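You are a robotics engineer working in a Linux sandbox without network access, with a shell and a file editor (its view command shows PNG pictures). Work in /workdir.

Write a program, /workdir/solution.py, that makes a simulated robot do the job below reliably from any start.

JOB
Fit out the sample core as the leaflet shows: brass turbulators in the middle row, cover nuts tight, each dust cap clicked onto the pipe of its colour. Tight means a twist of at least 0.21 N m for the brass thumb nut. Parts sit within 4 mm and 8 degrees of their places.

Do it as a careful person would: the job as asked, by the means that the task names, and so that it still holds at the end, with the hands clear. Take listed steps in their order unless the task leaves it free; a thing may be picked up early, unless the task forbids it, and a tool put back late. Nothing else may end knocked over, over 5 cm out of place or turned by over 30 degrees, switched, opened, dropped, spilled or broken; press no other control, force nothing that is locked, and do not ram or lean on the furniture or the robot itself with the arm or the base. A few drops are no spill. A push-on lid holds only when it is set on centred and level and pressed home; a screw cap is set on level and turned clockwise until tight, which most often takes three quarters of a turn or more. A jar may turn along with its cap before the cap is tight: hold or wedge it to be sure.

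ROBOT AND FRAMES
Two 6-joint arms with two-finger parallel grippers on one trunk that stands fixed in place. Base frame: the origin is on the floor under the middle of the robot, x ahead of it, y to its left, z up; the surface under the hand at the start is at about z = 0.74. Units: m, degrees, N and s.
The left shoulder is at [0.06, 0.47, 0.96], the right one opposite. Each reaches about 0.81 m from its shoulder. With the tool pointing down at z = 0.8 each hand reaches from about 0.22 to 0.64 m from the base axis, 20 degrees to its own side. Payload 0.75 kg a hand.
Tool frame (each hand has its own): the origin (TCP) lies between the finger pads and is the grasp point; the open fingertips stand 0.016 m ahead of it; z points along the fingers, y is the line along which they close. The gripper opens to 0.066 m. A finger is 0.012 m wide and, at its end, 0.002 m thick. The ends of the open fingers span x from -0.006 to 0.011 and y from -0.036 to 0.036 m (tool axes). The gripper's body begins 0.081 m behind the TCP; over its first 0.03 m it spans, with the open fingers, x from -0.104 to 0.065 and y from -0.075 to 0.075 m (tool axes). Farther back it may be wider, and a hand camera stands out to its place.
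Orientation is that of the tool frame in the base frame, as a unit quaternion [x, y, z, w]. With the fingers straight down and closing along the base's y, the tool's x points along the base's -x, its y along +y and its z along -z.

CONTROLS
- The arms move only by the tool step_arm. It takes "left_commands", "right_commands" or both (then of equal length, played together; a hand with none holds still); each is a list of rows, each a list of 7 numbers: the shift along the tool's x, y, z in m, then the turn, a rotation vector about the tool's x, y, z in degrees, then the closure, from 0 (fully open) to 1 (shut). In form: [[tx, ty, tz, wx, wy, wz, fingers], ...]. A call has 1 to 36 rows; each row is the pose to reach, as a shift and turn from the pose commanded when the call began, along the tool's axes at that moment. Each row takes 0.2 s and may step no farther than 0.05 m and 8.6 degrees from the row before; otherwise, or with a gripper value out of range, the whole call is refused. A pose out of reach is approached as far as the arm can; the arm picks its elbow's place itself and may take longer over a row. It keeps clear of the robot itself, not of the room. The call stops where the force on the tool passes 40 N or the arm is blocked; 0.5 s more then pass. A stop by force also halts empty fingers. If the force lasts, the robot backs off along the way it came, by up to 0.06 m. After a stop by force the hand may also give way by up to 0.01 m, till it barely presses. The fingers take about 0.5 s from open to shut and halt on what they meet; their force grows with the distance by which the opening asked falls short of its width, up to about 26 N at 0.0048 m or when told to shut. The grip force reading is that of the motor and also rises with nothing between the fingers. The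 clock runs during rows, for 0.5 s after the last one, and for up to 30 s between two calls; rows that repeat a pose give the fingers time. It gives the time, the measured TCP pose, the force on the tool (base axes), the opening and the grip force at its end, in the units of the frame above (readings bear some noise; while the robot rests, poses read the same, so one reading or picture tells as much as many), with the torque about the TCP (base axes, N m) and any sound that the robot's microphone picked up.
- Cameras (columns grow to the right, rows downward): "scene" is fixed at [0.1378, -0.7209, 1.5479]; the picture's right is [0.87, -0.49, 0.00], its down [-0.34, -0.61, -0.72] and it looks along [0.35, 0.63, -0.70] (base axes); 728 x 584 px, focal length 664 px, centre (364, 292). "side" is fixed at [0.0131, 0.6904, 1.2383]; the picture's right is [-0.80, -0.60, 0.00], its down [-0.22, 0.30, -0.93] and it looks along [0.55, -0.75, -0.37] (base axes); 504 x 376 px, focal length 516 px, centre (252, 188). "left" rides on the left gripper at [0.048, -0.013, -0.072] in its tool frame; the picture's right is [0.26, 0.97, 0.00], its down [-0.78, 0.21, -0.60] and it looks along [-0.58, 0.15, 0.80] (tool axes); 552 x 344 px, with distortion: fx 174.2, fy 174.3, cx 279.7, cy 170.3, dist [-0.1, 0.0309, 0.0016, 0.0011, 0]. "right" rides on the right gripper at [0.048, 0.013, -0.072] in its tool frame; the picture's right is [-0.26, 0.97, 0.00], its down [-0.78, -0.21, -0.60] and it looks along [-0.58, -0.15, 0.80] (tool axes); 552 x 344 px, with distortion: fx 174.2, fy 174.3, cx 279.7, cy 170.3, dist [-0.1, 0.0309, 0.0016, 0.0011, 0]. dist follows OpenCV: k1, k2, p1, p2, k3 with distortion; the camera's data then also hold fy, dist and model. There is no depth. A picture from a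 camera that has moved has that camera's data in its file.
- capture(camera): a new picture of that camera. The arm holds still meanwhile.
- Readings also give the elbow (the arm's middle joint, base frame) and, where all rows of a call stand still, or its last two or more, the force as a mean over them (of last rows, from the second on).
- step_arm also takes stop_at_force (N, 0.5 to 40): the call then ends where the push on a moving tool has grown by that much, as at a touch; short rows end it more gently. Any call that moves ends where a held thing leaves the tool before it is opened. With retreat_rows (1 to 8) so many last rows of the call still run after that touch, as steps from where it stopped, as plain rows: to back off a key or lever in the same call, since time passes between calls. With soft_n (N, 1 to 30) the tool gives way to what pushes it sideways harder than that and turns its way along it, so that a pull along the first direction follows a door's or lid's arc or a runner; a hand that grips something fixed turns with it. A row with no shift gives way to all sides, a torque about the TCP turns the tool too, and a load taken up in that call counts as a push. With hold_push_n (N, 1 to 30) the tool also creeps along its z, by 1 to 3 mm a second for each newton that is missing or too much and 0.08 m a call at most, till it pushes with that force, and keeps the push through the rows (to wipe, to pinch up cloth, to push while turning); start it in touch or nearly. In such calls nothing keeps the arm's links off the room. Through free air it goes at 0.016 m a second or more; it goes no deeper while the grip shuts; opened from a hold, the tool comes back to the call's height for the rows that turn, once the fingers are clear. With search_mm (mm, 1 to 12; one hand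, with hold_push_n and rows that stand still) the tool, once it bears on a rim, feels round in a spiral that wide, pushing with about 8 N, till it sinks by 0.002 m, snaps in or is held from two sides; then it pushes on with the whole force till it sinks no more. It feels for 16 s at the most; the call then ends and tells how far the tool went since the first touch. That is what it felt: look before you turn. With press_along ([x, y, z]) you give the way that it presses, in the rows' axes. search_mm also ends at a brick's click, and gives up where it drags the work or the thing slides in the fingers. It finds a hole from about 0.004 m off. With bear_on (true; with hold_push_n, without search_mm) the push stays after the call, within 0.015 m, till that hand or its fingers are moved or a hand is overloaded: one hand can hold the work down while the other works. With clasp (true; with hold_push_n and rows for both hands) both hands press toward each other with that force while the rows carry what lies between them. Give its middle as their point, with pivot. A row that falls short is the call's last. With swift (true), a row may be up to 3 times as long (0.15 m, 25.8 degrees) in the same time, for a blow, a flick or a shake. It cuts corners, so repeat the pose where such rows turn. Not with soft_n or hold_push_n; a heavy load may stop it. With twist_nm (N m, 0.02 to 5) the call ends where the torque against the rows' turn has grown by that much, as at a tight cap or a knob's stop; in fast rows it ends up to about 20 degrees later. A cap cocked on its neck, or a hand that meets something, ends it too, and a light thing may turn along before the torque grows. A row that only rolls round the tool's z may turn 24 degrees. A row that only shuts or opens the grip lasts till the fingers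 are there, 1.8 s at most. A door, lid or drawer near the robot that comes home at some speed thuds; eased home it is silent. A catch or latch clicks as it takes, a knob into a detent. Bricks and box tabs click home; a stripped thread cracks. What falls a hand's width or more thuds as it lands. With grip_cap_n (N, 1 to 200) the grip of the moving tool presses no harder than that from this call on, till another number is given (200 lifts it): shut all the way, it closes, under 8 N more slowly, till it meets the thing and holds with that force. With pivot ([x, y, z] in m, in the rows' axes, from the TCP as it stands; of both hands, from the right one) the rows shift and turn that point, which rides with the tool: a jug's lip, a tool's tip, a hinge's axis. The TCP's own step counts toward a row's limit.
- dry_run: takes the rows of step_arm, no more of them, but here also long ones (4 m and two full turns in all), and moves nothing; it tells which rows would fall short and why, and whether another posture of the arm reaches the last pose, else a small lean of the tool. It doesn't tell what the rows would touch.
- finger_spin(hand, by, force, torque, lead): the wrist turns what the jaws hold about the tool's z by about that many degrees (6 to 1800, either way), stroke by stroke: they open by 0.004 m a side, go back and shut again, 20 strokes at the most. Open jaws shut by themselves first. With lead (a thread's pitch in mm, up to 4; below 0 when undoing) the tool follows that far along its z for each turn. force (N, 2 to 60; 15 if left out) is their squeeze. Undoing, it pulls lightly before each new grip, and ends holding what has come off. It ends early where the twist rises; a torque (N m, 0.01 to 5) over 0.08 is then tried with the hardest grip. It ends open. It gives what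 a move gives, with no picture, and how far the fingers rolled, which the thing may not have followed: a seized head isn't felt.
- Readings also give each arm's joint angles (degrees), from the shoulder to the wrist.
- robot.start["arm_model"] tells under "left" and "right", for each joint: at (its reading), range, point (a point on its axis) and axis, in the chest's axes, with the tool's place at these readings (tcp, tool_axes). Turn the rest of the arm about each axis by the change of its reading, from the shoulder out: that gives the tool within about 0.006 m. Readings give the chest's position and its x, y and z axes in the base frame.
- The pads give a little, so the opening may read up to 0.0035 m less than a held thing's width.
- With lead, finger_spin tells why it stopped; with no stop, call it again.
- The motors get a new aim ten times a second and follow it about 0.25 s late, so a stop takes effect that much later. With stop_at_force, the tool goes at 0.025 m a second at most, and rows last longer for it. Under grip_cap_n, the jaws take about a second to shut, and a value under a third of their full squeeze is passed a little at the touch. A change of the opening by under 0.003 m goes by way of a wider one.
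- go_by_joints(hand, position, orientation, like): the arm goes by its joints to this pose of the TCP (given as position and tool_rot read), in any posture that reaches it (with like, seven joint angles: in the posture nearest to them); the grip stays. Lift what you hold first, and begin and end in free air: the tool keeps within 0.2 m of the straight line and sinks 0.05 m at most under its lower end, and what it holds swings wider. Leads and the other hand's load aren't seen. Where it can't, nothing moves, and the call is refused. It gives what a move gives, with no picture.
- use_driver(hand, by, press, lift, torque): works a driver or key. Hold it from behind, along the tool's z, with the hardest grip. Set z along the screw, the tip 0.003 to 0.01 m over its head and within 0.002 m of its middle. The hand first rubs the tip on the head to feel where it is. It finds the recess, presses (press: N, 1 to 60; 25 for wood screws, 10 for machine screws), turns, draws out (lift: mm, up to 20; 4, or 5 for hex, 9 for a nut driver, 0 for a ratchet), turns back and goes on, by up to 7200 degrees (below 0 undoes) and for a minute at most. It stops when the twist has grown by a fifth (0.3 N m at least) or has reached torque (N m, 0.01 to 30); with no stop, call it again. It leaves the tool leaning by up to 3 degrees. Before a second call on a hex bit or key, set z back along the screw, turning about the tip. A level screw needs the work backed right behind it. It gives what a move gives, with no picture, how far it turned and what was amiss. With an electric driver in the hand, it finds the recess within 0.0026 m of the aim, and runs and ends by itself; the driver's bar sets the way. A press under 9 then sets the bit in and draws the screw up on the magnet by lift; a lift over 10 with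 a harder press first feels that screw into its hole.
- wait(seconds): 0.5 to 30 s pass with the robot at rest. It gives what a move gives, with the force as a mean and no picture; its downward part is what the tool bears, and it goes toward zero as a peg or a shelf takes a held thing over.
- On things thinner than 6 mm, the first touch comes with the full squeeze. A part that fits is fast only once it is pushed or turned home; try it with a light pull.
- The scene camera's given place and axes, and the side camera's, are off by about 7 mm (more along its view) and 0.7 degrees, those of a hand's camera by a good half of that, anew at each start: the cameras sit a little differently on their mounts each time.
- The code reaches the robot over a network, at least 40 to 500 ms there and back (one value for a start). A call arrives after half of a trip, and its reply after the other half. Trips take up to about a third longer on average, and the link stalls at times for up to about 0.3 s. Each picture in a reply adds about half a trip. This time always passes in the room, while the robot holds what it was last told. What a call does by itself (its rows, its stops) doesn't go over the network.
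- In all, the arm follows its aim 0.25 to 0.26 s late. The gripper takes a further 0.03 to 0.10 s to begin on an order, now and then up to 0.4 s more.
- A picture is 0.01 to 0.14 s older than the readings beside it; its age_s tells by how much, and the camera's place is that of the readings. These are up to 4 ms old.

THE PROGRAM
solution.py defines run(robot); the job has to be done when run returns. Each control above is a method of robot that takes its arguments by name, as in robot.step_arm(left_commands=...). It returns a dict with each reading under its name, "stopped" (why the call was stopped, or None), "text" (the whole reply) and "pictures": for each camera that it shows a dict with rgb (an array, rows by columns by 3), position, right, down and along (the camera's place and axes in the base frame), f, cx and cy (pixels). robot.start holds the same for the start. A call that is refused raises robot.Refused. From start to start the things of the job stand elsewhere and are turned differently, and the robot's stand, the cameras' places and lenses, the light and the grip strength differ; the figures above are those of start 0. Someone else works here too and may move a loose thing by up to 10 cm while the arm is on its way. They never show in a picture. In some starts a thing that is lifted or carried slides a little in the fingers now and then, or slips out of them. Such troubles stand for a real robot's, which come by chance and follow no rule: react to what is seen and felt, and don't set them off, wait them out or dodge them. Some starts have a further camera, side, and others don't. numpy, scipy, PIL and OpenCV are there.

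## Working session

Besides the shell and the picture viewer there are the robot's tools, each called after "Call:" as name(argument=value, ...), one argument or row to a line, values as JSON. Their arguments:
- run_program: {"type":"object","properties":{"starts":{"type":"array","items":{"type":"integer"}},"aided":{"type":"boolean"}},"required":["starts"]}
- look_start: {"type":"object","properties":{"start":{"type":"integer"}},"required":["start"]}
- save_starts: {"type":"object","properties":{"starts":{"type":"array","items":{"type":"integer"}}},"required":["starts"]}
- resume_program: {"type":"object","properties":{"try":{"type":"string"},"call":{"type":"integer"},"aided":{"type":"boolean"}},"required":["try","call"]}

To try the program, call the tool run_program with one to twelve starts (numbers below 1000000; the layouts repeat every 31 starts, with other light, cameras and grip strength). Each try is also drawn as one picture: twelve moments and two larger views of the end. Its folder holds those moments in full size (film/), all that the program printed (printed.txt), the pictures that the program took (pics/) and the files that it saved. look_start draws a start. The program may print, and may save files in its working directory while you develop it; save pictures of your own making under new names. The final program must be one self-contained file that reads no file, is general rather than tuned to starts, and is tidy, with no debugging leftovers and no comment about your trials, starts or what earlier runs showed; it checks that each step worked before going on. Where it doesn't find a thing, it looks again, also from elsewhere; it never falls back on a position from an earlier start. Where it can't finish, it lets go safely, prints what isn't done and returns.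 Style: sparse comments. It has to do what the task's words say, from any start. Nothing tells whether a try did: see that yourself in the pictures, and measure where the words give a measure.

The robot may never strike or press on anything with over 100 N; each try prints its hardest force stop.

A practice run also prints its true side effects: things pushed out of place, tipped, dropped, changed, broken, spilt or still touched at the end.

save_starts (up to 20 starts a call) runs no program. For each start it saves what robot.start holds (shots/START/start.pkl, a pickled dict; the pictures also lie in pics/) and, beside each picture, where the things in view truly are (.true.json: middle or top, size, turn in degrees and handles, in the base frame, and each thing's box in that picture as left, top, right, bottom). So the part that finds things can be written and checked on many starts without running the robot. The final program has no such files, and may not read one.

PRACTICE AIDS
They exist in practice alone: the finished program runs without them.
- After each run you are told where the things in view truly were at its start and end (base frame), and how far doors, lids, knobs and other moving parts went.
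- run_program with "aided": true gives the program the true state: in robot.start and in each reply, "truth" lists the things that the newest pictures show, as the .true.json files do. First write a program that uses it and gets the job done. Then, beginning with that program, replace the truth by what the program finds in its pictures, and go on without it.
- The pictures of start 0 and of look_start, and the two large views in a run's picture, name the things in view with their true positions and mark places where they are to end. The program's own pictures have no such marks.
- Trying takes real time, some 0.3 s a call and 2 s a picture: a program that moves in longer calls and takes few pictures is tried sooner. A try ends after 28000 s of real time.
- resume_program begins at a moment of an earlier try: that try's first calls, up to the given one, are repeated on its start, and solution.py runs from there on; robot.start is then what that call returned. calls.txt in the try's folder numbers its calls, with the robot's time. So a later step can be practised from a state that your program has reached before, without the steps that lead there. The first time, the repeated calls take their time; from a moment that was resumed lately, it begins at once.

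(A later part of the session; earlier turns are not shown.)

```bash
cd /workdir; cat src/e_bench.py src/h_small.py
```

```text
# ---------------------------------------------------------------- finding things

def viewpoint(point, distance, azimuth, lean, roll=0.0):
    """The tool's pose that shows a point in the clear part of the hand camera's picture."""
    R = leaning(azimuth, lean) @ rot(Z * roll)
    return frame(point - R @ (np.array([0.048, 0, -0.072]) + distance * unit(np.array([-0.17, 0, 1]))), R)


class Bench:
    """Both arms, and what their cameras have found."""

    def __init__(self, robot):
        self.robot = robot
        self.left, self.right = self.arms = [Arm(robot, "left"), Arm(robot, "right")]
        self.survey = Survey(self.arms)
        self.rack = self.busy = None
        self.lying, self.standing = [], []
        self.floor = SHEET + STUD + 0.014

    @property
    def core(self):
        return self.survey.core

    def park(self, arm):
        azimuth = -arm.sign * 12 * DEG
        home = frame(arm.chain.shoulder + 0.33 * heading(azimuth) + 0.03 * Z, leaning(azimuth, 10 * DEG))
        arm.travel(home, self.floor + 0.01)

    def call_on(self, arm):
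        """Gives the bench to one arm; the other stands back."""
        for other in self.arms:
            if other is not arm and self.busy in (other, None):
                self.park(other)
        self.busy = arm

    def persist(self, step, tries=4):
        """Does a step, and begins it anew whenever its part gets away."""
        for left in reversed(range(tries)):
            try:
                return step()
            except Slipped as slip:
                print("Trying again:", slip)
                self.busy.let_go(min(self.busy.width + 0.02, OPEN), 0.03)
                if not left:
                    raise

    def regard(self, arm, point, distance, swing=0.0, lean=30 * DEG, roll=0.0):
        """Takes a picture of a point, leaning farther where the arm is too short."""
        self.call_on(arm)
        while True:
            goal = viewpoint(point, distance, arm.bearing(point) + swing, lean, roll)
            if arm.stretch(goal) < STRETCH - 0.01:
                break
            lean, distance = min(lean + 2 * DEG, 50 * DEG), distance + 4 * MM
        arm.travel(shifted(goal, max(0.0, self.floor - arm.lowest(goal)) * Z), self.floor)
        return arm.look()

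    def sight_fingers(self, arm, view):
        view.hidden, hidden = np.zeros_like(view.hidden), view.hidden
        model, T = fingers_model(arm.opening), inv(arm.mount_read)
        doubt = np.r_[3 * MM, 3 * MM, 4 * MM, [0.4 * DEG] * 3]
        fit = refine(view, model, search(view, model, T, np.diag(doubt), 1.2 * MM), 3 * doubt, prior=T)
        view.hidden = hidden
        if fit.share > 0.8:
            self.survey.add(arm, None, fit)
        return fit.share > 0.8

    def sight_core(self, arm, view, places=None, swing=0.0):
        fits = []
        for place in places or [self.core]:
            T = inv(view.pose) @ place
            if swing:
                T = search(view, core_model, T, spread(T, sigmas(swing / 8, DEG), swing), 3 * MM)
            fits.append(refine(view, core_model, T, sigmas(0.02, 10 * DEG), (4, 2.5, 1.5) if swing else (2.5, 1.5)))
        fit = max(fits, key=lambda f: f.count)
        if fit.count < 110 or fit.share < 0.6:
            return False
        if self.core is None:
            place = view.pose @ fit.T
            self.survey.core = flat([*place[:2, 3], SHEET], yaw_of(place))
        self.survey.add(arm, view.q, fit)
        view.pose = arm.chain.forward(view.q + arm.offset)[0] @ arm.mount
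        return True

    def calibrate(self, arm):
        ahead = np.array([0.56, 0.0, SHEET])
        for distance, shift, swing in ((0.28, 0, 0), (0.34, 0.12, 15), (0.34, -0.12, -15), (0.42, 0, 0)):
            centre = ahead + shift * Y if self.core is None else self.core[:3, 3]
            view = self.regard(arm, centre, distance, swing * DEG, 33 * DEG)
            self.sight_fingers(arm, view)
            places = scan(view, core_model, centre, (0.16, 0.2), np.arange(-24, 25, 4) * DEG, keep=3)
            if self.sight_core(arm, view, places, 3 * DEG):
                break
        else:
            raise Trouble("the core is not in sight")
        seen = 0
        for n, (distance, swing, lean, roll) in enumerate((
                (0.2, 0, 38, 0), (0.21, 32, 28, 0), (0.24, 30, 42, -28), (0.33, 0, 45, 30), (0.26, -10, 15, -25),
                (0.21, -32, 28, 0), (0.22, -30, 44, 25), (0.18, 0, 30, 0))):
            view = self.regard(arm, self.core[:3, 3], distance, swing * DEG, lean * DEG, roll * DEG)
            if n % 3 == 0:
                self.sight_fingers(arm, view)
            seen += self.sight_core(arm, view, swing=(2 if n < 4 else 0.7) * DEG)
        if seen < 5:
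            raise Trouble("the %s arm could not be calibrated" % arm.side)

    def fixed_blocks(self):
        core = self.core
        blocks = [block(core, HALF_SHEET, 0)]
        blocks += [block(core @ frame(stud), (0, 0), STUD, 4 * MM) for stud in STUDS]
        blocks += [block(core @ frame(pipe), (0, 0), 0, 9 * MM) for pipe in PIPES]
        blocks += [block(core @ frame((0.16 + d) * X + 0.04 * Y), (0.06, 0.14), 1.85 * d) for d in (0.015, 0.04, 0.07)]
        return blocks + self.standing + ([] if self.rack is None else [block(self.rack, HALF_RACK, 0)])

    def all_blocks(self, but=None):
        return self.fixed_blocks() + [block(frame(p), (0, 0), 0, kind.radius) for kind, p in self.lying if p is not but]

    def spot_rounds(self, view, centre, half):
        """Notes the nuts and caps that a picture shows on the table."""
        for kind in (THUMB_NUT, RED_CAP, BLUE_CAP):
            for spot in spots(view, kind.hue, np.r_[centre[:2], TABLE + 8 * MM], half):
                p = kind.sight(view, spot) if gaps(spot[None] + 0.03 * Z, self.fixed_blocks())[0] > 0 else None
                if p is not None:
                    self.lying = [(k, q) for k, q in self.lying if norm(q - p) > 0.02 and (k is not kind or k is THUMB_NUT)]
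                    self.lying.append((kind, p))

    def find_rounds(self, wanted):
        """Looks over the table until all the wanted nuts and caps are known."""
        for arm, x, y in ((self.right, -0.15, -0.06), (self.right, -0.1, -0.24), (self.left, -0.15, 0.08),
                          (self.right, -0.26, -0.2), (self.left, -0.26, 0), (self.right, 0.02, -0.2),
                          (self.left, 0, 0.18), (self.right, -0.1, -0.4), (self.left, -0.2, 0.25)):
            if self.knows(wanted):
                break
            centre = np.r_[put(self.core, [x, y, 0])[:2], TABLE]
            self.spot_rounds(self.regard(arm, centre, 0.27, lean=14 * DEG), centre, (0.22, 0.26))
        return self.knows(wanted)

    def knows(self, wanted):
        known = [kind for kind, _ in self.lying]
        return all(known.count(kind) >= wanted.count(kind) for kind in wanted)

    def find_round(self, kind):
        if not self.find_rounds([kind]):
            raise Trouble("no %s is in sight" % kind.name)
        return [p for other, p in self.lying if other is kind]

    def find_rack(self):
        arm, guess = self.left, np.array([0.49, 0.24, SHEET])
        for shift, distance in ((0, 0.26), (0.07 * Y, 0.3), (-0.07 * X, 0.3), (0.07 * X, 0.34)):
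            view = self.regard(arm, guess + shift, distance, 10 * DEG, 28 * DEG)
            places = scan(view, rack_model, guess, (0.17, 0.18), np.arange(-56, 57, 4) * DEG, keep=3)
            fits = [refine(view, rack_model, inv(view.pose) @ T, sigmas(4 * MM, 2 * DEG) * (1, 1, 0.3, 0.1, 0.1, 1))
                    for T in places]
            fit = max(fits, key=lambda f: f.count)
            if fit.count > 130 and fit.share > 0.6:
                self.rack = levelled(view.pose @ fit.T)
                view = self.face_rack()
                if view:
                    return view
        raise Trouble("the rack is not in sight")

    def face_rack(self):
        """Looks at the tabs' faces, and makes sure of the rack's place."""
        swing = np.clip(yaw_of(self.rack) - self.left.bearing(self.rack[:3, 3]), -35 * DEG, 35 * DEG)
        view = self.regard(self.left, self.rack[:3, 3], 0.21, swing, 38 * DEG)
        fit = refine(view, rack_model, inv(view.pose) @ self.rack, sigmas(2 * MM, DEG) * (1, 1, 1, 0.1, 0.1, 1))
        if fit.count > 160 and fit.share > 0.62:
            self.rack = levelled(view.pose @ fit.T)
            return view


# ---------------------------------------------------------------- nuts and caps

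PAD = np.array([2.5 * MM, 0, 10 * MM])
LEANS = [float(lean) for lean in np.arange(6, 58, 3) * DEG]
PITCH, TIGHT = 1.25 * MM, 0.21


@functools.cache
def side_grip(lean, depth):
    """The tool's pose on an upright round thing, in the frame of its top face, with the fingertips this far down it."""
    T = tab_grip(lean)
    return frame(-(T[:3, :3] @ PAD) * (X + Y) + (T[2, 3] - TIP_GAP - depth) * Z, T[:3, :3])


def circling(radius):
    """A level path that winds out to a radius and back."""
    return [radius * np.sin(a / 4) ** 2 * heading(a) for a in np.linspace(0, 2 * TURN, 21 if radius else 1)]


class Fitting:
    """A nut or a cap on its way from the table to the top of a post; its frame is in its top face."""

    def __init__(self, bench, kind, post):
        self.bench, self.kind, self.post = bench, kind, post
        self.top = put(bench.core, post)
        self.wide = 2 * kind.radius + 0.014
        self.arm = self.held = None

    def grip(self, lean):
        return side_grip(lean, self.depth)

    def face(self, arm, p, lean):
        return arm.face(p, self.grip(lean), self.bench.all_blocks(p), lambda _: self.wide)

    def pick(self, arm, p, lean, azimuth):
        self.arm, bench = arm, self.bench
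        bench.call_on(arm)
        arm.travel(flat(p + 0.04 * Z, azimuth) @ self.grip(lean), bench.floor, self.wide)
        bench.lying = [(kind, q) for kind, q in bench.lying if q is not p]
        p = self.kind.sight(arm.look(), p)
        if p is None:
            raise Slipped("the %s has moved" % self.kind.name)
        arm.dock(flat(p, azimuth) @ self.grip(lean), [PAD], np.array([26, 14, 5, 0]) * MM, 0.8 * MM, 2)
        self.held = arm.take(flat(p, azimuth), [-self.kind.height * Z], 2 * self.kind.radius - MM)
        self.held[1, 3] = 0
        arm.go(shifted(arm.tool, 0.04 * Z), pace=0.012, hold=0)

    def hover(self, p, azimuth):
        """Brings the held part over a point, and makes sure how it lies in the fingers."""
        arm = self.arm
        arm.travel(self.over(p + 0.025 * Z, azimuth), self.bench.floor)
        view, T = arm.look(), inv(arm.mount) @ self.held
        sigma = np.r_[2 * MM, 0.4 * MM, 2 * MM, 0.5 * DEG, 2 * DEG, 1e-3]
        fits = [refine(view, self.kind.model, start, sigma)
                for start in (T, search(view, self.kind.model, T, np.diag(1.5 * sigma), MM, 200))]
        self.held = arm.mount @ max(fits, key=lambda fit: fit.count + 5 * (fit is fits[0])).T
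        view.hide(put(inv(arm.mount) @ self.held, self.kind.rims), 2)
        return view

    def over(self, p, azimuth):
        """The tool's pose that stands the held part on a point."""
        return flat(p + self.kind.height * Z, azimuth) @ inv(self.held)

    def hand_on(self, giver, taker, p):
        """Moves the part to a free place on the table that both arms reach."""
        blocks = self.bench.all_blocks(p)
        places = np.array([(x, y, p[2]) for x in np.arange(0.33, 0.46, 0.02) for y in np.arange(-0.12, 0.13, 0.02)])
        room = gaps(places - 0.1 * Z, blocks, False)
        far = [max(norm((place - arm.chain.shoulder)[:2]) for arm in (giver, taker)) for place in places]
        place = places[np.argmax(np.minimum(room, 0.08) - 0.5 * np.maximum(far, 0.57))]
        plans = [(self.face(giver, p, lean), giver.face(place, self.grip(lean), blocks, lambda _: self.wide), lean)
                 for lean in LEANS]
        (first, pick), (second, put_down), lean = min(plans, key=lambda plan: plan[0][0] + plan[1][0])
        if first + second == np.inf:
            raise Trouble("the %s is out of reach" % self.kind.name)
        self.pick(giver, p, lean, pick)
        foot = place - self.kind.height * Z
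        self.hover(foot, put_down)
        giver.dock(self.over(foot, put_down), [PAD], np.array([14, 6, 1, -2.5]) * MM, 3 * MM, 0)
        giver.let_go(self.wide, 0.04)
        self.bench.lying.append((self.kind, place))

    def fetch(self):
        """Picks the part up with the arm and the lean that suit its place, and gives the azimuth to begin with."""
        ends = {(arm, lean): self.way_on(arm, lean) for arm in self.bench.arms for lean in LEANS}
        (taker, _), (least, _) = min(ends.items(), key=lambda item: item[1][0])
        if least == np.inf:
            raise Trouble("the place of the %s is out of reach" % self.kind.name)
        for handed in (False, True):
            parts = self.bench.find_round(self.kind)
            plans = [(cost + first, arm, p, lean, pick, azimuth) for (arm, lean), (cost, azimuth) in ends.items()
                     if cost < least + 8 for p in parts for first, pick in [self.face(arm, p, lean)]]
            cost, *plan, azimuth = min(plans, key=lambda plan: plan[0])
            if cost < least + 10 or handed and cost < np.inf:
                self.pick(*plan)
                return azimuth
            giver = next(arm for arm in self.bench.arms if arm is not taker)
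            self.hand_on(giver, taker, min(parts, key=lambda p: abs(p[1])))
        raise Trouble("the %s is out of reach" % self.kind.name)

    def approach(self, azimuth):
        """Lowers the held part until it all but touches the post."""
        seat = frame((GASKET + COVER) * Z)
        cover = appears(self.hover(self.top, azimuth), covered_model, self.bench.core @ seat)
        if cover is not None:
            self.top = put(cover @ inv(seat), self.post)
        self.arm.dock(self.over(self.top, azimuth), put(self.held, [-self.kind.height * Z]),
                      np.array([15, 9, 5, 2.5]) * MM, 0.4 * MM, 3)

    def height(self):
        """How far the held part's foot is above the post's top."""
        return put(self.arm.tool @ self.held, -self.kind.height * Z)[2] - self.top[2]


class Nut(Fitting):
    depth = 10.5 * MM

    def arc(self, arm, lean):
        """The azimuths through which the hand can swing about the stud, clockwise."""
        blocks, runs = self.bench.all_blocks(), [[]]
        for azimuth in arm.bearing(self.top) + np.arange(66, -67, -6) * DEG:
            T = flat(self.top + 6 * MM * Z, azimuth) @ self.grip(lean)
            if arm.strain(shifted(T, 0.012 * Z)) < 3.3 and arm.crowding(T, self.wide, blocks) < 1:
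                runs[-1].append(azimuth)
            else:
                runs.append([])
        return max(runs, key=len)

    def way_on(self, arm, lean):
        arc = self.arc(arm, lean)
        return (200 / len(arc) + (lean / (40 * DEG)) ** 2, arc) if len(arc) > 9 else (np.inf, None)

    def holds(self):
        """Whether the nut stays on the stud at a light pull."""
        start, before = self.arm.tool, self.height()
        for pull, give in ((8 * MM, 2.8 * MM), (15 * MM, 7.5 * MM)):
            self.arm.go(shifted(start, pull * Z), pace=0.003)
            self.note('pull %.1f' % ((self.height() - before) / MM))
            if self.height() - before < give:
                self.arm.go(shifted(start, -MM * Z), pace=0.003)
                return True
        return False

    def start(self, arc):
        """Sets the nut on the stud, and turns it until the thread has taken it."""
        arm = self.arm
        for radius in np.array([0, 2.5, 3.5, 3, 4.5]) * MM:
            self.approach(arc[0])
            arm.go(*[self.over(self.top + d - 4 * MM * Z, arc[0]) for d in circling(radius)], pace=0.003, lag=KEPT)
            arm.follow(arm.joints([self.over(self.top - 5 * MM * Z, azimuth) for azimuth in arc]))
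            self.note('first')
            if self.holds():
                self.turned = arc[0] - arc[-1]
                return arm.let_go(self.wide - 0.003)
        raise Trouble("a thumb nut does not take the thread")

    def stroke(self, arc, lean, twist):
        """Grips the nut at the start of an arc and turns it through that; True if this twist stops it."""
        arm, grip = self.arm, self.grip(lean)
        middle = self.top + (NUT - min(PITCH * self.turned / TURN, STUD - GASKET - COVER - MM) - MM) * Z
        now = arc[0] - (arc[0] + 0.5 - yaw_of(arm.tool @ inv(grip))) % TURN + 0.5
        back = np.linspace(now, arc[0], 2 + int(abs(now - arc[0]) / (7 * DEG)))
        arm.follow(arm.joints([flat(middle + MM * Z, azimuth) @ grip for azimuth in back]), 1 - (self.wide - 0.003) / OPEN)
        arm.grip(0, rows=3)
        if abs(arm.opening - 2 * NUT_RADIUS) > 6 * MM:
            raise Slipped("the thumb nut is not on its stud")
        A = arm.tool @ inv(grip)
        arm.follow(arm.joints([flat(middle, azimuth) @ grip for azimuth in arc[1:]]), hold=1, twist_nm=twist)
        B, stopped = arm.tool @ inv(grip), "torque" in (arm.stopped or "")
        turn = wrap(yaw_of(A) - yaw_of(B))
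        self.turned += turn
        if turn > 40 * DEG and not stopped:  # the gripped nut leads the hand round the stud's true axis
            R = rot(-turn * Z)[:2, :2]
            axis = np.linalg.solve(np.eye(2) - R, B[:2, 3] - R @ A[:2, 3])
            self.top[:2] += 0.6 * np.clip(axis - self.top[:2], -3 * MM, 3 * MM)
        self.note('stroke %.0f %.0f %s %.2f' % (self.turned / DEG, turn / DEG, stopped, twist))
        arm.grip(self.wide - 0.003, rows=2)
        return stopped

    def tighten(self):
        """Runs the nut down in long strokes, tightens it in short ones, and makes sure of the twist."""
        lean = min(LEANS, key=lambda lean: self.way_on(self.arm, lean)[0])
        arc = self.arc(self.arm, lean)
        shorts = [np.linspace(arc[0], arc[0] - 34 * DEG, 10) - ahead for ahead in np.array([0, 10, 20]) * DEG]
        while self.turned < 6.05 * TURN:
            if self.stroke(arc, lean, 0.15) and self.turned > 5.6 * TURN:
                break
        for _ in range(4):
            for short in 2 * shorts:
                self.stroke(short, lean, 0.5)
            if any(self.stroke(short, lean, TIGHT + 0.02) for short in shorts):
                return
        raise Trouble("a thumb nut does not get tight")

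    def fit(self):
        self.start(self.fetch())
        self.tighten()
        self.arm.let_go(self.wide, 0.04)
        self.bench.standing.append(block(frame(self.top), (0, 0), 7 * MM, NUT_RADIUS))


class Cap(Fitting):
    depth = 9 * MM

    def way_on(self, arm, lean):
        cost, azimuth = self.face(arm, self.top + 4 * MM * Z, lean)
        return cost + (lean / (35 * DEG)) ** 2, azimuth

    def slip_on(self, azimuth):
        """Lowers the cap over the pipe, circling lightly while it rests on the rim."""
        for radius in np.array([0, 2, 3, 4, 5]) * MM:
            self.arm.go(*[self.over(self.top + d - 7 * MM * Z, azimuth) for d in circling(radius)], pace=0.003, lag=KEPT)
            self.note('slip')
            if self.height() < -3 * MM:
                self.arm.go(self.over(self.top - 14 * MM * Z, azimuth), pace=0.003, lag=KEPT)
                self.note('on')
                if self.height() < -8 * MM:
                    return True
        return False

    def press(self, forces):
        """Presses down ever harder until the cap snaps on, or the hand slides."""
        arm, start = self.arm, self.arm.tool
        arm.heard = ""
        for force in forces:
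            arm.push(-force * Z, PAD)
            self.note('press %d' % force)
            if "snap" in arm.heard or norm((arm.tool - start)[:3, 3]) > 7 * MM:
                break
        arm.push(0 * Z, PAD)
        self.note('eased')

    def clicked(self):
        return self.arm.heard.rfind("snap") > self.arm.heard.rfind("pop")

    def thumb(self, azimuth, lean):
        """Presses on the cap's top with the shut fingertips."""
        arm = self.arm
        goal = tip_grip(self.top + (CAP - 12 * MM) * Z, azimuth, lean, 0.0)
        arm.travel(shifted(goal, 0.02 * Z), self.top[2] + 0.02, 0.0)
        arm.dock(goal, [PINCH], np.array([12, 6, 2, -2]) * MM, 2 * MM, 0)
        self.press((10, 16, 22, 28, 34))
        arm.go(shifted(arm.tool, 0.04 * Z), pace=0.012)

    def fit(self):
        azimuth = self.fetch()
        arm = self.arm
        for _ in range(3):
            self.approach(azimuth)
            if self.slip_on(azimuth):
                break
        else:
            raise Trouble("the %s does not go over its pipe" % self.kind.name)
        self.press((8, 12, 16, 20, 24) if self.kind is RED_CAP else (3,))
        arm.let_go(self.wide - 0.004, 0.04)
        for _ in range(3):
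            if self.clicked():
                return
            self.thumb(azimuth, np.arccos(-self.held[2, 2]))
        raise Trouble("the %s does not click" % self.kind.name)
```

```bash
cd /workdir; cat src/f_turb.py src/g_plates.py
```

```text
# ---------------------------------------------------------------- turbulators

PINCH = np.array([2 * MM, 0, 14 * MM])
TIP_GAP = 3.5 * MM
LEVER, PLAY = 10 * MM, 1.2 * MM
FLOOR = SHEET + STUD + 0.014


class Hole:
    """A hole of the rack or the core, and the turbulator that hangs in it."""

    def __init__(self, p, metal=None, yaw=0.0):
        self.p, self.metal, self.yaw = p, metal, yaw

    def block(self):
        return block(flat(self.p, self.yaw), (HALF_TAB - 2 * MM, 0), TAB, 3 * MM)


@functools.cache
def tab_grip(lean):
    """The tool's pose on a tab that lies along x, in the frame of its hole."""
    R = leaning(0, lean)
    P = hand_cloud(0.0, 1)[0]
    low = (P[P[:, 2] > 0] @ R.T)[:, 2].min()
    return frame(-(R @ PINCH) * (X + Y) + (TIP_GAP - low) * Z, R)


def straddle(skew):
    """The opening that clears a tab which lies askew between the fingers."""
    return 14 * MM + 18 * MM * np.tan(abs(skew))


class Turbulators:
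    def __init__(self, bench):
        self.bench = bench
        view = bench.find_rack()
        self.slots = [Hole(put(bench.rack, slot), yaw=yaw_of(bench.rack) - 90 * DEG) for slot in SLOTS]
        self.tubes = [Hole(put(bench.core, tube)) for tube in TUBES]
        self.along = yaw_of(bench.core) + 90 * DEG
        self.read_rack(view)

    def read_rack(self, view):
        rack = self.bench.rack
        wood = tone(view, put(rack, [(x, y, 0) for x in np.linspace(-0.085, 0.085, 12) for y in (-0.063, 0.063)]))
        face = np.array([(0, y, z) for y in np.linspace(-8, 8, 5) for z in (7, 9, 11)]) * MM
        for hole, slot in zip(self.slots, SLOTS):
            seen = tone(view, put(rack, slot + face))
            if seen is not None:
                light, yellow = (seen - wood)[[LIGHT, YELLOW]]
                hole.metal = "brass" if yellow > 0.17 else "steel" if max(abs(light), -2 * yellow) > 0.2 else None

    def blocks(self, near, but=None):
        return self.bench.fixed_blocks() + [hole.block() for hole in self.slots + self.tubes
                                            if hole.metal and hole is not but and norm(hole.p - near) < 0.19]

    def best_azimuth(self, arm, hole, lean, blocks, cost_of, opening_of):
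        """The best way to face a hole with a given lean, and its cost."""
        options = []
        for azimuth in arm.bearing(hole.p) + np.arange(-110, 111, 5) * DEG:
            T = flat(hole.p, azimuth) @ tab_grip(lean)
            cost = cost_of(azimuth) + ((azimuth - arm.bearing(hole.p)) / (70 * DEG)) ** 2
            options.append((cost + max(arm.strain(T), arm.strain(shifted(T, 0.12 * Z))), azimuth, T))
        best = (np.inf, None)
        for cost, azimuth, T in sorted(options, key=lambda option: option[0]):
            if cost >= best[0]:
                break
            cost += arm.crowding(T, opening_of(azimuth), blocks)
            best = min(best, (cost, azimuth), key=lambda option: option[0])
        return best

    def plan(self, arm, source, target, along=None):
        """Cost, lean and the two azimuths for moving a turbulator; its tab may be wanted along a heading."""
        def skew(azimuth):
            return wrap(azimuth - source.yaw, np.pi)

        def pick_cost(azimuth):
            return (skew(azimuth) / (22 * DEG)) ** 2 if abs(skew(azimuth)) < 42 * DEG else np.inf

        def place_cost(azimuth):
            if along is None:
                return (wrap(azimuth - self.along, np.pi) / (80 * DEG)) ** 2
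            return (wrap(azimuth - along, np.pi) / (35 * DEG)) ** 2

        plans = []
        around_source, around_target = self.blocks(source.p), self.blocks(target.p, source)
        for lean in np.arange(16, 59, 3) * DEG:
            second, place = self.best_azimuth(arm, target, lean, around_target, place_cost, lambda _: 10 * MM)
            if second < np.inf:
                first, pick = self.best_azimuth(arm, source, lean, around_source, pick_cost, lambda a: straddle(skew(a)))
                plans.append((first + second + (lean / (50 * DEG)) ** 2, lean, pick, place))
        return min(plans, key=lambda plan: plan[0], default=(np.inf,))

    def pick(self, arm, hole, lean, azimuth):
        """Draws a turbulator from its hole and gives its pose in the tool's frame."""
        goal = flat(hole.p, azimuth) @ tab_grip(lean)
        arm.travel(shifted(goal, 0.024 * Z), FLOOR, straddle(wrap(azimuth - hole.yaw, np.pi)))
        arm.settle(put(inv(goal), hole.p), hole.p, np.array([17, 11, 4, 0]) * MM, 0.8 * MM, 2)
        arm.grip(0, rows=5)
        held = inv(arm.tool) @ flat(hole.p, azimuth)
        held = frame(held[:3, 3] * (X + Z), rot(Y * np.arctan2(held[0, 2], held[2, 2])))
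        arm.load = put(held, [-BLADE * Z])
        arm.creep((BLADE + 0.012) * Z, pace=0.012, hold=0)
        hole.metal, hole.yaw = None, azimuth
        return held

    def in_hand(self, arm, held, doubt):
        """Where the blade hangs now; None if the hand is empty."""
        view = arm.look()
        for sigma in (doubt, 3 * doubt):
            T, clear = match(view, blade_model, inv(arm.mount) @ held @ frame(-3 * MM * Z),
                             np.array([1.2 * sigma, 0.4, 4, 0.3, sigma, 0.5]) * sigmas(MM, DEG), 0.7 * MM, int(300 * sigma))
            if clear > 0.56:
                return arm.mount @ T

    def insert(self, arm, hole, held, azimuth):
        """Lowers the held turbulator into a hole and lets go."""
        arm.travel(shifted(flat(hole.p, azimuth) @ inv(held), (BLADE + 0.018) * Z), FLOOR)
        for attempt in range(4):
            seen = self.in_hand(arm, held, 1 + 2 * min(attempt, 1))
            if seen is None:
                raise Trouble("a turbulator is lost")
            held, tip = seen, put(seen, -BLADE * Z)
            if tilt_of(arm.tool @ held) > 3 * DEG:
                arm.travel(shifted(flat(hole.p, azimuth) @ inv(held), (BLADE + 0.018) * Z), SHEET + 0.01)
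            arm.settle(tip, hole.p, np.array([10, 5]) * MM, 1.0 * MM, 2)
            for depth in (12 * MM, 32 * MM, 54 * MM, BLADE - MM):
                arm.creep(hole.p - depth * Z - put(arm.tool, tip), pace=0.008)
                sunk = hole.p[2] - put(arm.tool, tip)[2]
                if arm.stopped or sunk < depth - 6 * MM:
                    break
            if sunk > 24 * MM:
                arm.grip(10 * MM, rows=3)
                arm.load = arm.load[:0]
                return arm.go(shifted(arm.tool, 0.03 * Z), pace=0.012, hold=0)
            arm.go(shifted(arm.tool, (sunk + 0.018) * Z), pace=0.012)
        raise Trouble("a turbulator does not go in")

    def read_tab(self, view, hole, around):
        """Measures how the tab in a hole is turned; False if none is seen."""
        yaws = hole.yaw + np.arange(-around, around + 1, 18) * DEG
        T, clear = max((match(view, tab_model, inv(view.pose) @ flat(hole.p, yaw),
                              np.array([1, 1, 0.5, 0.5, 0.5, 8]) * sigmas(MM, DEG), 0.8 * MM, 100) for yaw in yaws),
                       key=lambda found: found[1])
        if clear > 0.56:
            hole.yaw = yaw_of(view.pose @ T)
        return clear > 0.56

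    def nudge(self, arm, hole, off):
        """Pushes the tab's nearer end round with the shut fingertips until it lies along its row."""
        blocks, options = self.blocks(hole.p, hole), []
        for lean in np.arange(20, 59, 6) * DEG:
            cost, azimuth = self.best_azimuth(arm, Hole(hole.p + 8 * MM * (np.sign(off) * Y - X)), lean, blocks,
                                              lambda a: (a / (60 * DEG)) ** 2, lambda _: 6 * MM)
            options.append((cost + (lean / (40 * DEG)) ** 2, lean, azimuth))
        cost, lean, azimuth = min(options, key=lambda option: option[0])
        if cost == np.inf:
            return
        upright = flat(0, azimuth) @ tab_grip(lean)
        tips = put(upright, hand_cloud(0.0, arm.sign)[0])
        tips = tips[(tips[:, 2] < TAB) & (np.linalg.norm(tips, axis=1) < 0.04)]

        def touching(angle, gap):
            end = np.sign(off) * heading(self.along + angle)
            push = np.sign(off) * np.cross(end, Z)
            reach = (tips[tips @ end + LEVER < HALF_TAB] @ push).max()
            return shifted(upright, hole.p + LEVER * end - (reach + MM + gap) * push)

        start, end = touching(off, 5 * MM), touching(0, -PLAY)
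        arm.travel(shifted(start, 0.02 * Z), SHEET + TAB + 0.008 if arm.lowest(arm.tool) < FLOOR else FLOOR, 0.0)
        arm.settle(np.zeros(3), start[:3, 3], np.array([13, 6, 1]) * MM, 1.5 * MM, 1)
        arc = [touching(angle, 2 * MM - PLAY) for angle in np.linspace(off, 0, 2 + int(abs(off) / (15 * DEG)))]
        drift = inv(start) @ arm.tool
        arm.go(*[T @ frame(R=drift[:3, :3]) for T in arc], pace=0.004, hold=1, lag=FELT)
        for _ in range(4):
            miss = put(end, PINCH) - put(arm.tool, PINCH)
            if miss[0] < 0.35 * MM:
                break
            arm.creep(np.r_[0.8 * miss[:2], min(miss[2], 0)])
        arm.creep(-4 * MM * heading(azimuth / 2), hold=0)
        arm.go(shifted(arm.tool, 0.06 * Z), pace=0.02)
        hole.yaw = self.along

    def square(self, arm, hole):
        """Turns a tab along its row, and makes sure that it is there."""
        for _ in range(5):
            off = wrap(hole.yaw - self.along, np.pi)
            if abs(off) > 4.5 * DEG:
                self.nudge(arm, hole, off)
            else:
                arm.go(shifted(arm.tool, 0.03 * Z))
            view = arm.look()
            if not (self.read_tab(view, hole, 18) or self.read_tab(view, hole, 90)):
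                raise Trouble("no tab is seen in a tube")
            if abs(wrap(hole.yaw - self.along, np.pi)) <= 4.5 * DEG:
                return

    def move(self, arm, source, target, plan):
        _, lean, first, second = plan
        metal = source.metal
        self.bench.call_on(arm)
        held = self.pick(arm, source, lean, first)
        self.insert(arm, target, held, second)
        target.metal, target.yaw = metal, second

    def fill(self, row, metal):
        """Fills a row; what the left arm cannot reach it leaves in a nearer tube for the right one."""
        left, right = self.bench.arms
        far = [tube for tube in row if norm((tube.p - left.chain.shoulder)[:2]) > 0.745]
        for tube in far[::-1] + [tube for tube in row if tube not in far]:
            sources = [slot for slot in self.slots if slot.metal == metal]
            if not sources:
                raise Trouble("no %s turbulator is left" % metal)
            direct, source = min(((self.plan(left, slot, tube), slot) for slot in sources), key=lambda o: o[0][0])
            routes = [(direct[0], [(left, source, tube, direct)])]
            for stop in self.tubes if direct[0] > 6 else []:
                if stop.metal or stop is tube or (stop not in row and (stop in self.tubes[4:7]) == (metal == "brass")):
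                    continue
                first, source = min(((self.plan(left, slot, stop, right.bearing(stop.p)), slot) for slot in sources[-3:]),
                                    key=lambda o: o[0][0])
                if first[0] < np.inf:
                    second = self.plan(right, Hole(stop.p, metal, first[3]), tube)
                    routes.append((0.5 * (first[0] + second[0]) + (2 if stop in row else 5),
                                   [(left, source, stop, first), (right, stop, tube, second)]))
            cost, route = min(routes, key=lambda o: o[0])
            if cost == np.inf:
                raise Trouble("a tube is out of reach")
            for leg in route:
                self.move(*leg)
            self.square(route[-1][0], tube)

    def run(self):
        for row, metal in ((self.tubes[:4], "steel"), (self.tubes[4:7], "brass"), (self.tubes[7:], "steel")):
            self.fill(row, metal)


# ---------------------------------------------------------------- gasket and cover

LYING = np.array([1, 1, 0.3, 0.1, 0.1, 1])


def tip_grip(point, azimuth, lean, depth):
    """The tool's pose with the pads over a point and the fingertips this far below it."""
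    return flat(point - (depth + TIP_GAP) * Z, azimuth) @ tab_grip(lean)


class Plate:
    """A part that goes over the two studs; its frame is in its top face, with the holes on y."""

    def __init__(self, bench):
        self.bench, self.arm = bench, bench.right
        self.T = self.held = None
        self.holes = np.array(STUDS) - self.thick * Z
        self.underside = np.array([(x, y, -self.thick) for x in np.linspace(-0.061, 0.061, 9)
                                   for y in np.linspace(-0.1, 0.1, 15)])

    def fit_lying(self, view, places):
        fits = [refine(view, self.model, inv(view.pose) @ T, sigmas(4 * MM, 2 * DEG) * LYING) for T in places]
        fit = max(fits, key=lambda f: f.count)
        return levelled(view.pose @ fit.T) if fit.count > 90 and fit.share > 0.68 else None

    def find(self):
        guess = put(self.bench.core, self.near) * (X + Y) + self.rest * Z if self.T is None else self.T[:3, 3]
        for shift, distance in ((0, 0.26), (-0.08 * Y, 0.3), (0.08 * Y, 0.3), (-0.08 * X, 0.33), (0.08 * X, 0.33)):
            view = self.bench.regard(self.arm, guess + shift, distance)
            T = self.fit_lying(view, scan(view, self.model, guess, (0.2, 0.2), np.arange(-90, 90, 4) * DEG, keep=3))
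            if T is not None:
                self.T = flat([*T[:2, 3], self.rest], wrap(yaw_of(T), np.pi))
                return
        raise Trouble("the %s is not in sight" % self.name)

    def drawn_in(self, T):
        """The shift toward the shoulder after which the arm can raise the part."""
        inward = -heading(self.arm.bearing(T[:3, 3]))
        return next(s * inward for s in np.arange(0, 0.4, 0.01)
                    if self.arm.burden(shifted(T, s * inward), self.weight) < LIFTABLE or not self.weight)

    def plan(self):
        arm, place = self.arm, self.bench.core @ frame(self.seat * Z)
        options = [(np.inf, None)]
        for cost, grip in self.grips():
            T = self.T @ grip
            cost += arm.strain(T) + arm.strain(shifted(place @ grip, (STUD + 0.012) * Z))
            if cost < np.inf:
                near = shifted(T, self.drawn_in(T))
                cost += arm.strain(near) + 0.3 * arm.strain(shifted(near, 0.1 * Z)) + apart(T, near, 0.05, 1)
                options.append((cost, grip))
        cost, grip = min(options, key=lambda option: option[0])
        if cost == np.inf:
            raise Trouble("the %s is out of reach" % self.name)
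        return grip

    def draw_in(self):
        """Slides the held part nearer, along a free lane; to get there, the elbow lifts it aside."""
        arm, blocks, lanes = self.arm, self.bench.all_blocks(), []
        shift = self.drawn_in(arm.tool)
        for turn in np.arange(0, -45, -3) * DEG:
            swing = flat(arm.chain.shoulder, turn) @ frame(-arm.chain.shoulder)
            swept = [put(swing @ shifted(self.T, t * shift), self.underside) for t in np.linspace(0 if turn else 0.3, 1, 6)]
            lanes.append((min(gaps(np.vstack(swept) + 9 * MM * Z, blocks).min(), 7 * MM) + 0.002 * turn, turn, swing))
        _, turn, swing = max(lanes, key=lambda lane: lane[0])
        down = arm.tool
        if turn:
            arm.weight, up = self.weight, arm.hoisted(down, 0.028)
            arm.go(up, pace=0.006)
            arm.follow([arm.q - t * np.eye(6)[0] for t in steps_to(-turn, 2 * DEG)], lag=KEPT)
            arm.weight = 0.0
            arm.go(swing @ down, pace=0.005)
        arm.go(swing @ shifted(down, shift), pace=0.008)

    def pick(self):
        arm = self.arm
        self.find()
        grip = self.plan()
        arm.travel(shifted(self.T @ grip, 0.05 * Z), FLOOR, self.width + 0.016)
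        T = appears(arm.look(), self.model, self.T)
        if T is None:
            raise Slipped("the %s has moved" % self.name)
        self.T = levelled(T)
        arm.dock(self.T @ grip, [PINCH], np.array([30, 16, 6, 0]) * MM, 0.8 * MM, 2)
        self.held = arm.take(self.T, self.underside, self.width)
        if norm(self.drawn_in(arm.tool)):
            self.draw_in()
        arm.weight = self.weight
        arm.go(shifted(arm.tool, 0.05 * Z), pace=0.01)

    def in_hand(self):
        """How the part lies in the fingers now."""
        view, T, sigma = self.arm.look(), inv(self.arm.mount) @ self.held, sigmas(2 * MM, 2 * DEG)
        fit = refine(view, self.held_model, T, sigma, (6, 4, 3, 2, 1.5))
        if fit.share < 0.65:
            moved = search(view, self.held_model, T, np.diag(sigma), 1.5 * MM)
            fit = max(fit, refine(view, self.held_model, moved, sigma, (3, 2, 1.5)), key=lambda f: f.count)
        return self.arm.mount @ fit.T if fit.share > 0.45 else self.held

    def depth(self):
        """How far the higher of the two holes has come down its stud."""
        return STUD - put(inv(self.bench.core) @ self.arm.tool @ self.in_hand(), self.holes)[:, 2].max() - self.hollow

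    def at_depth(self, depth, wobble=np.eye(4)):
        return self.bench.core @ frame((STUD + self.thick - self.hollow - depth) * Z) @ wobble @ inv(self.held)

    def thread(self):
        """Lowers the part over the studs, circling lightly and ever wider while it rests on them."""
        arm = self.arm
        for heights, within in ((np.arange(self.hollow + 13 * MM, 8 * MM, -5 * MM), MM), (np.array([6, 4, 2]) * MM, 0.5 * MM)):
            self.held = self.in_hand()
            arm.dock(self.at_depth(0), put(self.held, self.holes), heights, within, 2)
        turns = np.linspace(0, 4 * np.pi, 21)
        for n, radius in enumerate(np.array([0, 2, 3, 4, 5, 6, 7]) * MM):
            depth = (5 + n) * MM
            arm.go(*[self.at_depth(depth, flat(size * heading(a + n), 5 * size * np.sin((1.5 + n % 2) * a)))
                     for a, size in zip(turns, radius * np.sin(turns / 4) ** 2) if radius or not a], pace=0.003, lag=KEPT)
            if self.depth() > 4.2 * MM:
                arm.go(self.at_depth(self.release), pace=0.004, lag=KEPT)
                if self.depth() > self.release - 7 * MM:
                    return
        raise Trouble("the %s does not go over the studs" % self.name)

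    def fit(self):
        arm = self.arm
        self.pick()
        self.held = self.in_hand()
        over = self.at_depth(-0.02 - self.hollow)
        arm.travel(shifted(over, 0.01 * Z - 0.2 * Y - 0.03 * X), over[2, 3] - arm.tool[2, 3] + arm.lowest(arm.tool))
        arm.go(shifted(over, -2 * MM * heading(arm.bearing(over[:3, 3]))), pace=0.025)
        self.thread()
        arm.let_go(self.width + 0.008, 0.05)


class Gasket(Plate):
    name, near, rest, weight = "gasket", np.array([-0.09, -0.28, 0]), TABLE + STAND + GASKET, 0.0
    thick = seat = GASKET
    width = HALF_SHEET[1] - HALF_WINDOW[1]
    model = held_model = staticmethod(gasket_model)
    hollow, release = 0.0, 22 * MM

    def grips(self):
        for along in np.array([0, -12, -24, -36]) * MM:
            for lean in np.arange(0, 53, 3) * DEG:
                yield ((along / 0.03) ** 2 + (lean / (40 * DEG)) ** 2,
                       tip_grip(np.array([along, self.width / 2 - HALF_SHEET[1], 0]), 0, lean, 7 * MM))

    def fit(self):
        super().fit()
        self.bench.standing.append(block(self.T, (0.069, 0.057), -GASKET))


class Cover(Plate):
    name, near, rest, weight = "cover", np.array([0.12, -0.28, 0]), TABLE + COVER, 0.45
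    thick, seat = COVER, GASKET + COVER
    width = 2 * NOZZLE_RADIUS
    model = staticmethod(cover_model)
    held_model = staticmethod(functools.partial(cover_model, hue=ANY))
    hollow, release = 20.5 * MM, 16 * MM

    def grips(self):
        for azimuth in np.arange(-10, 81, 5) * DEG:
            for lean in np.arange(15, 59, 3) * DEG:
                yield (lean / (40 * DEG)) ** 2, tip_grip(5 * MM * heading(azimuth) * np.sin(lean), azimuth, lean, -5 * MM)

    def fit(self):
        super().fit()
        top = self.bench.core @ frame(self.seat * Z)
        self.bench.standing += [block(top, HALF_COVER, 0), block(top, (0, 0), NOZZLE, NOZZLE_RADIUS)]
        self.bench.floor = top[2, 3] + NOZZLE + 0.014
```

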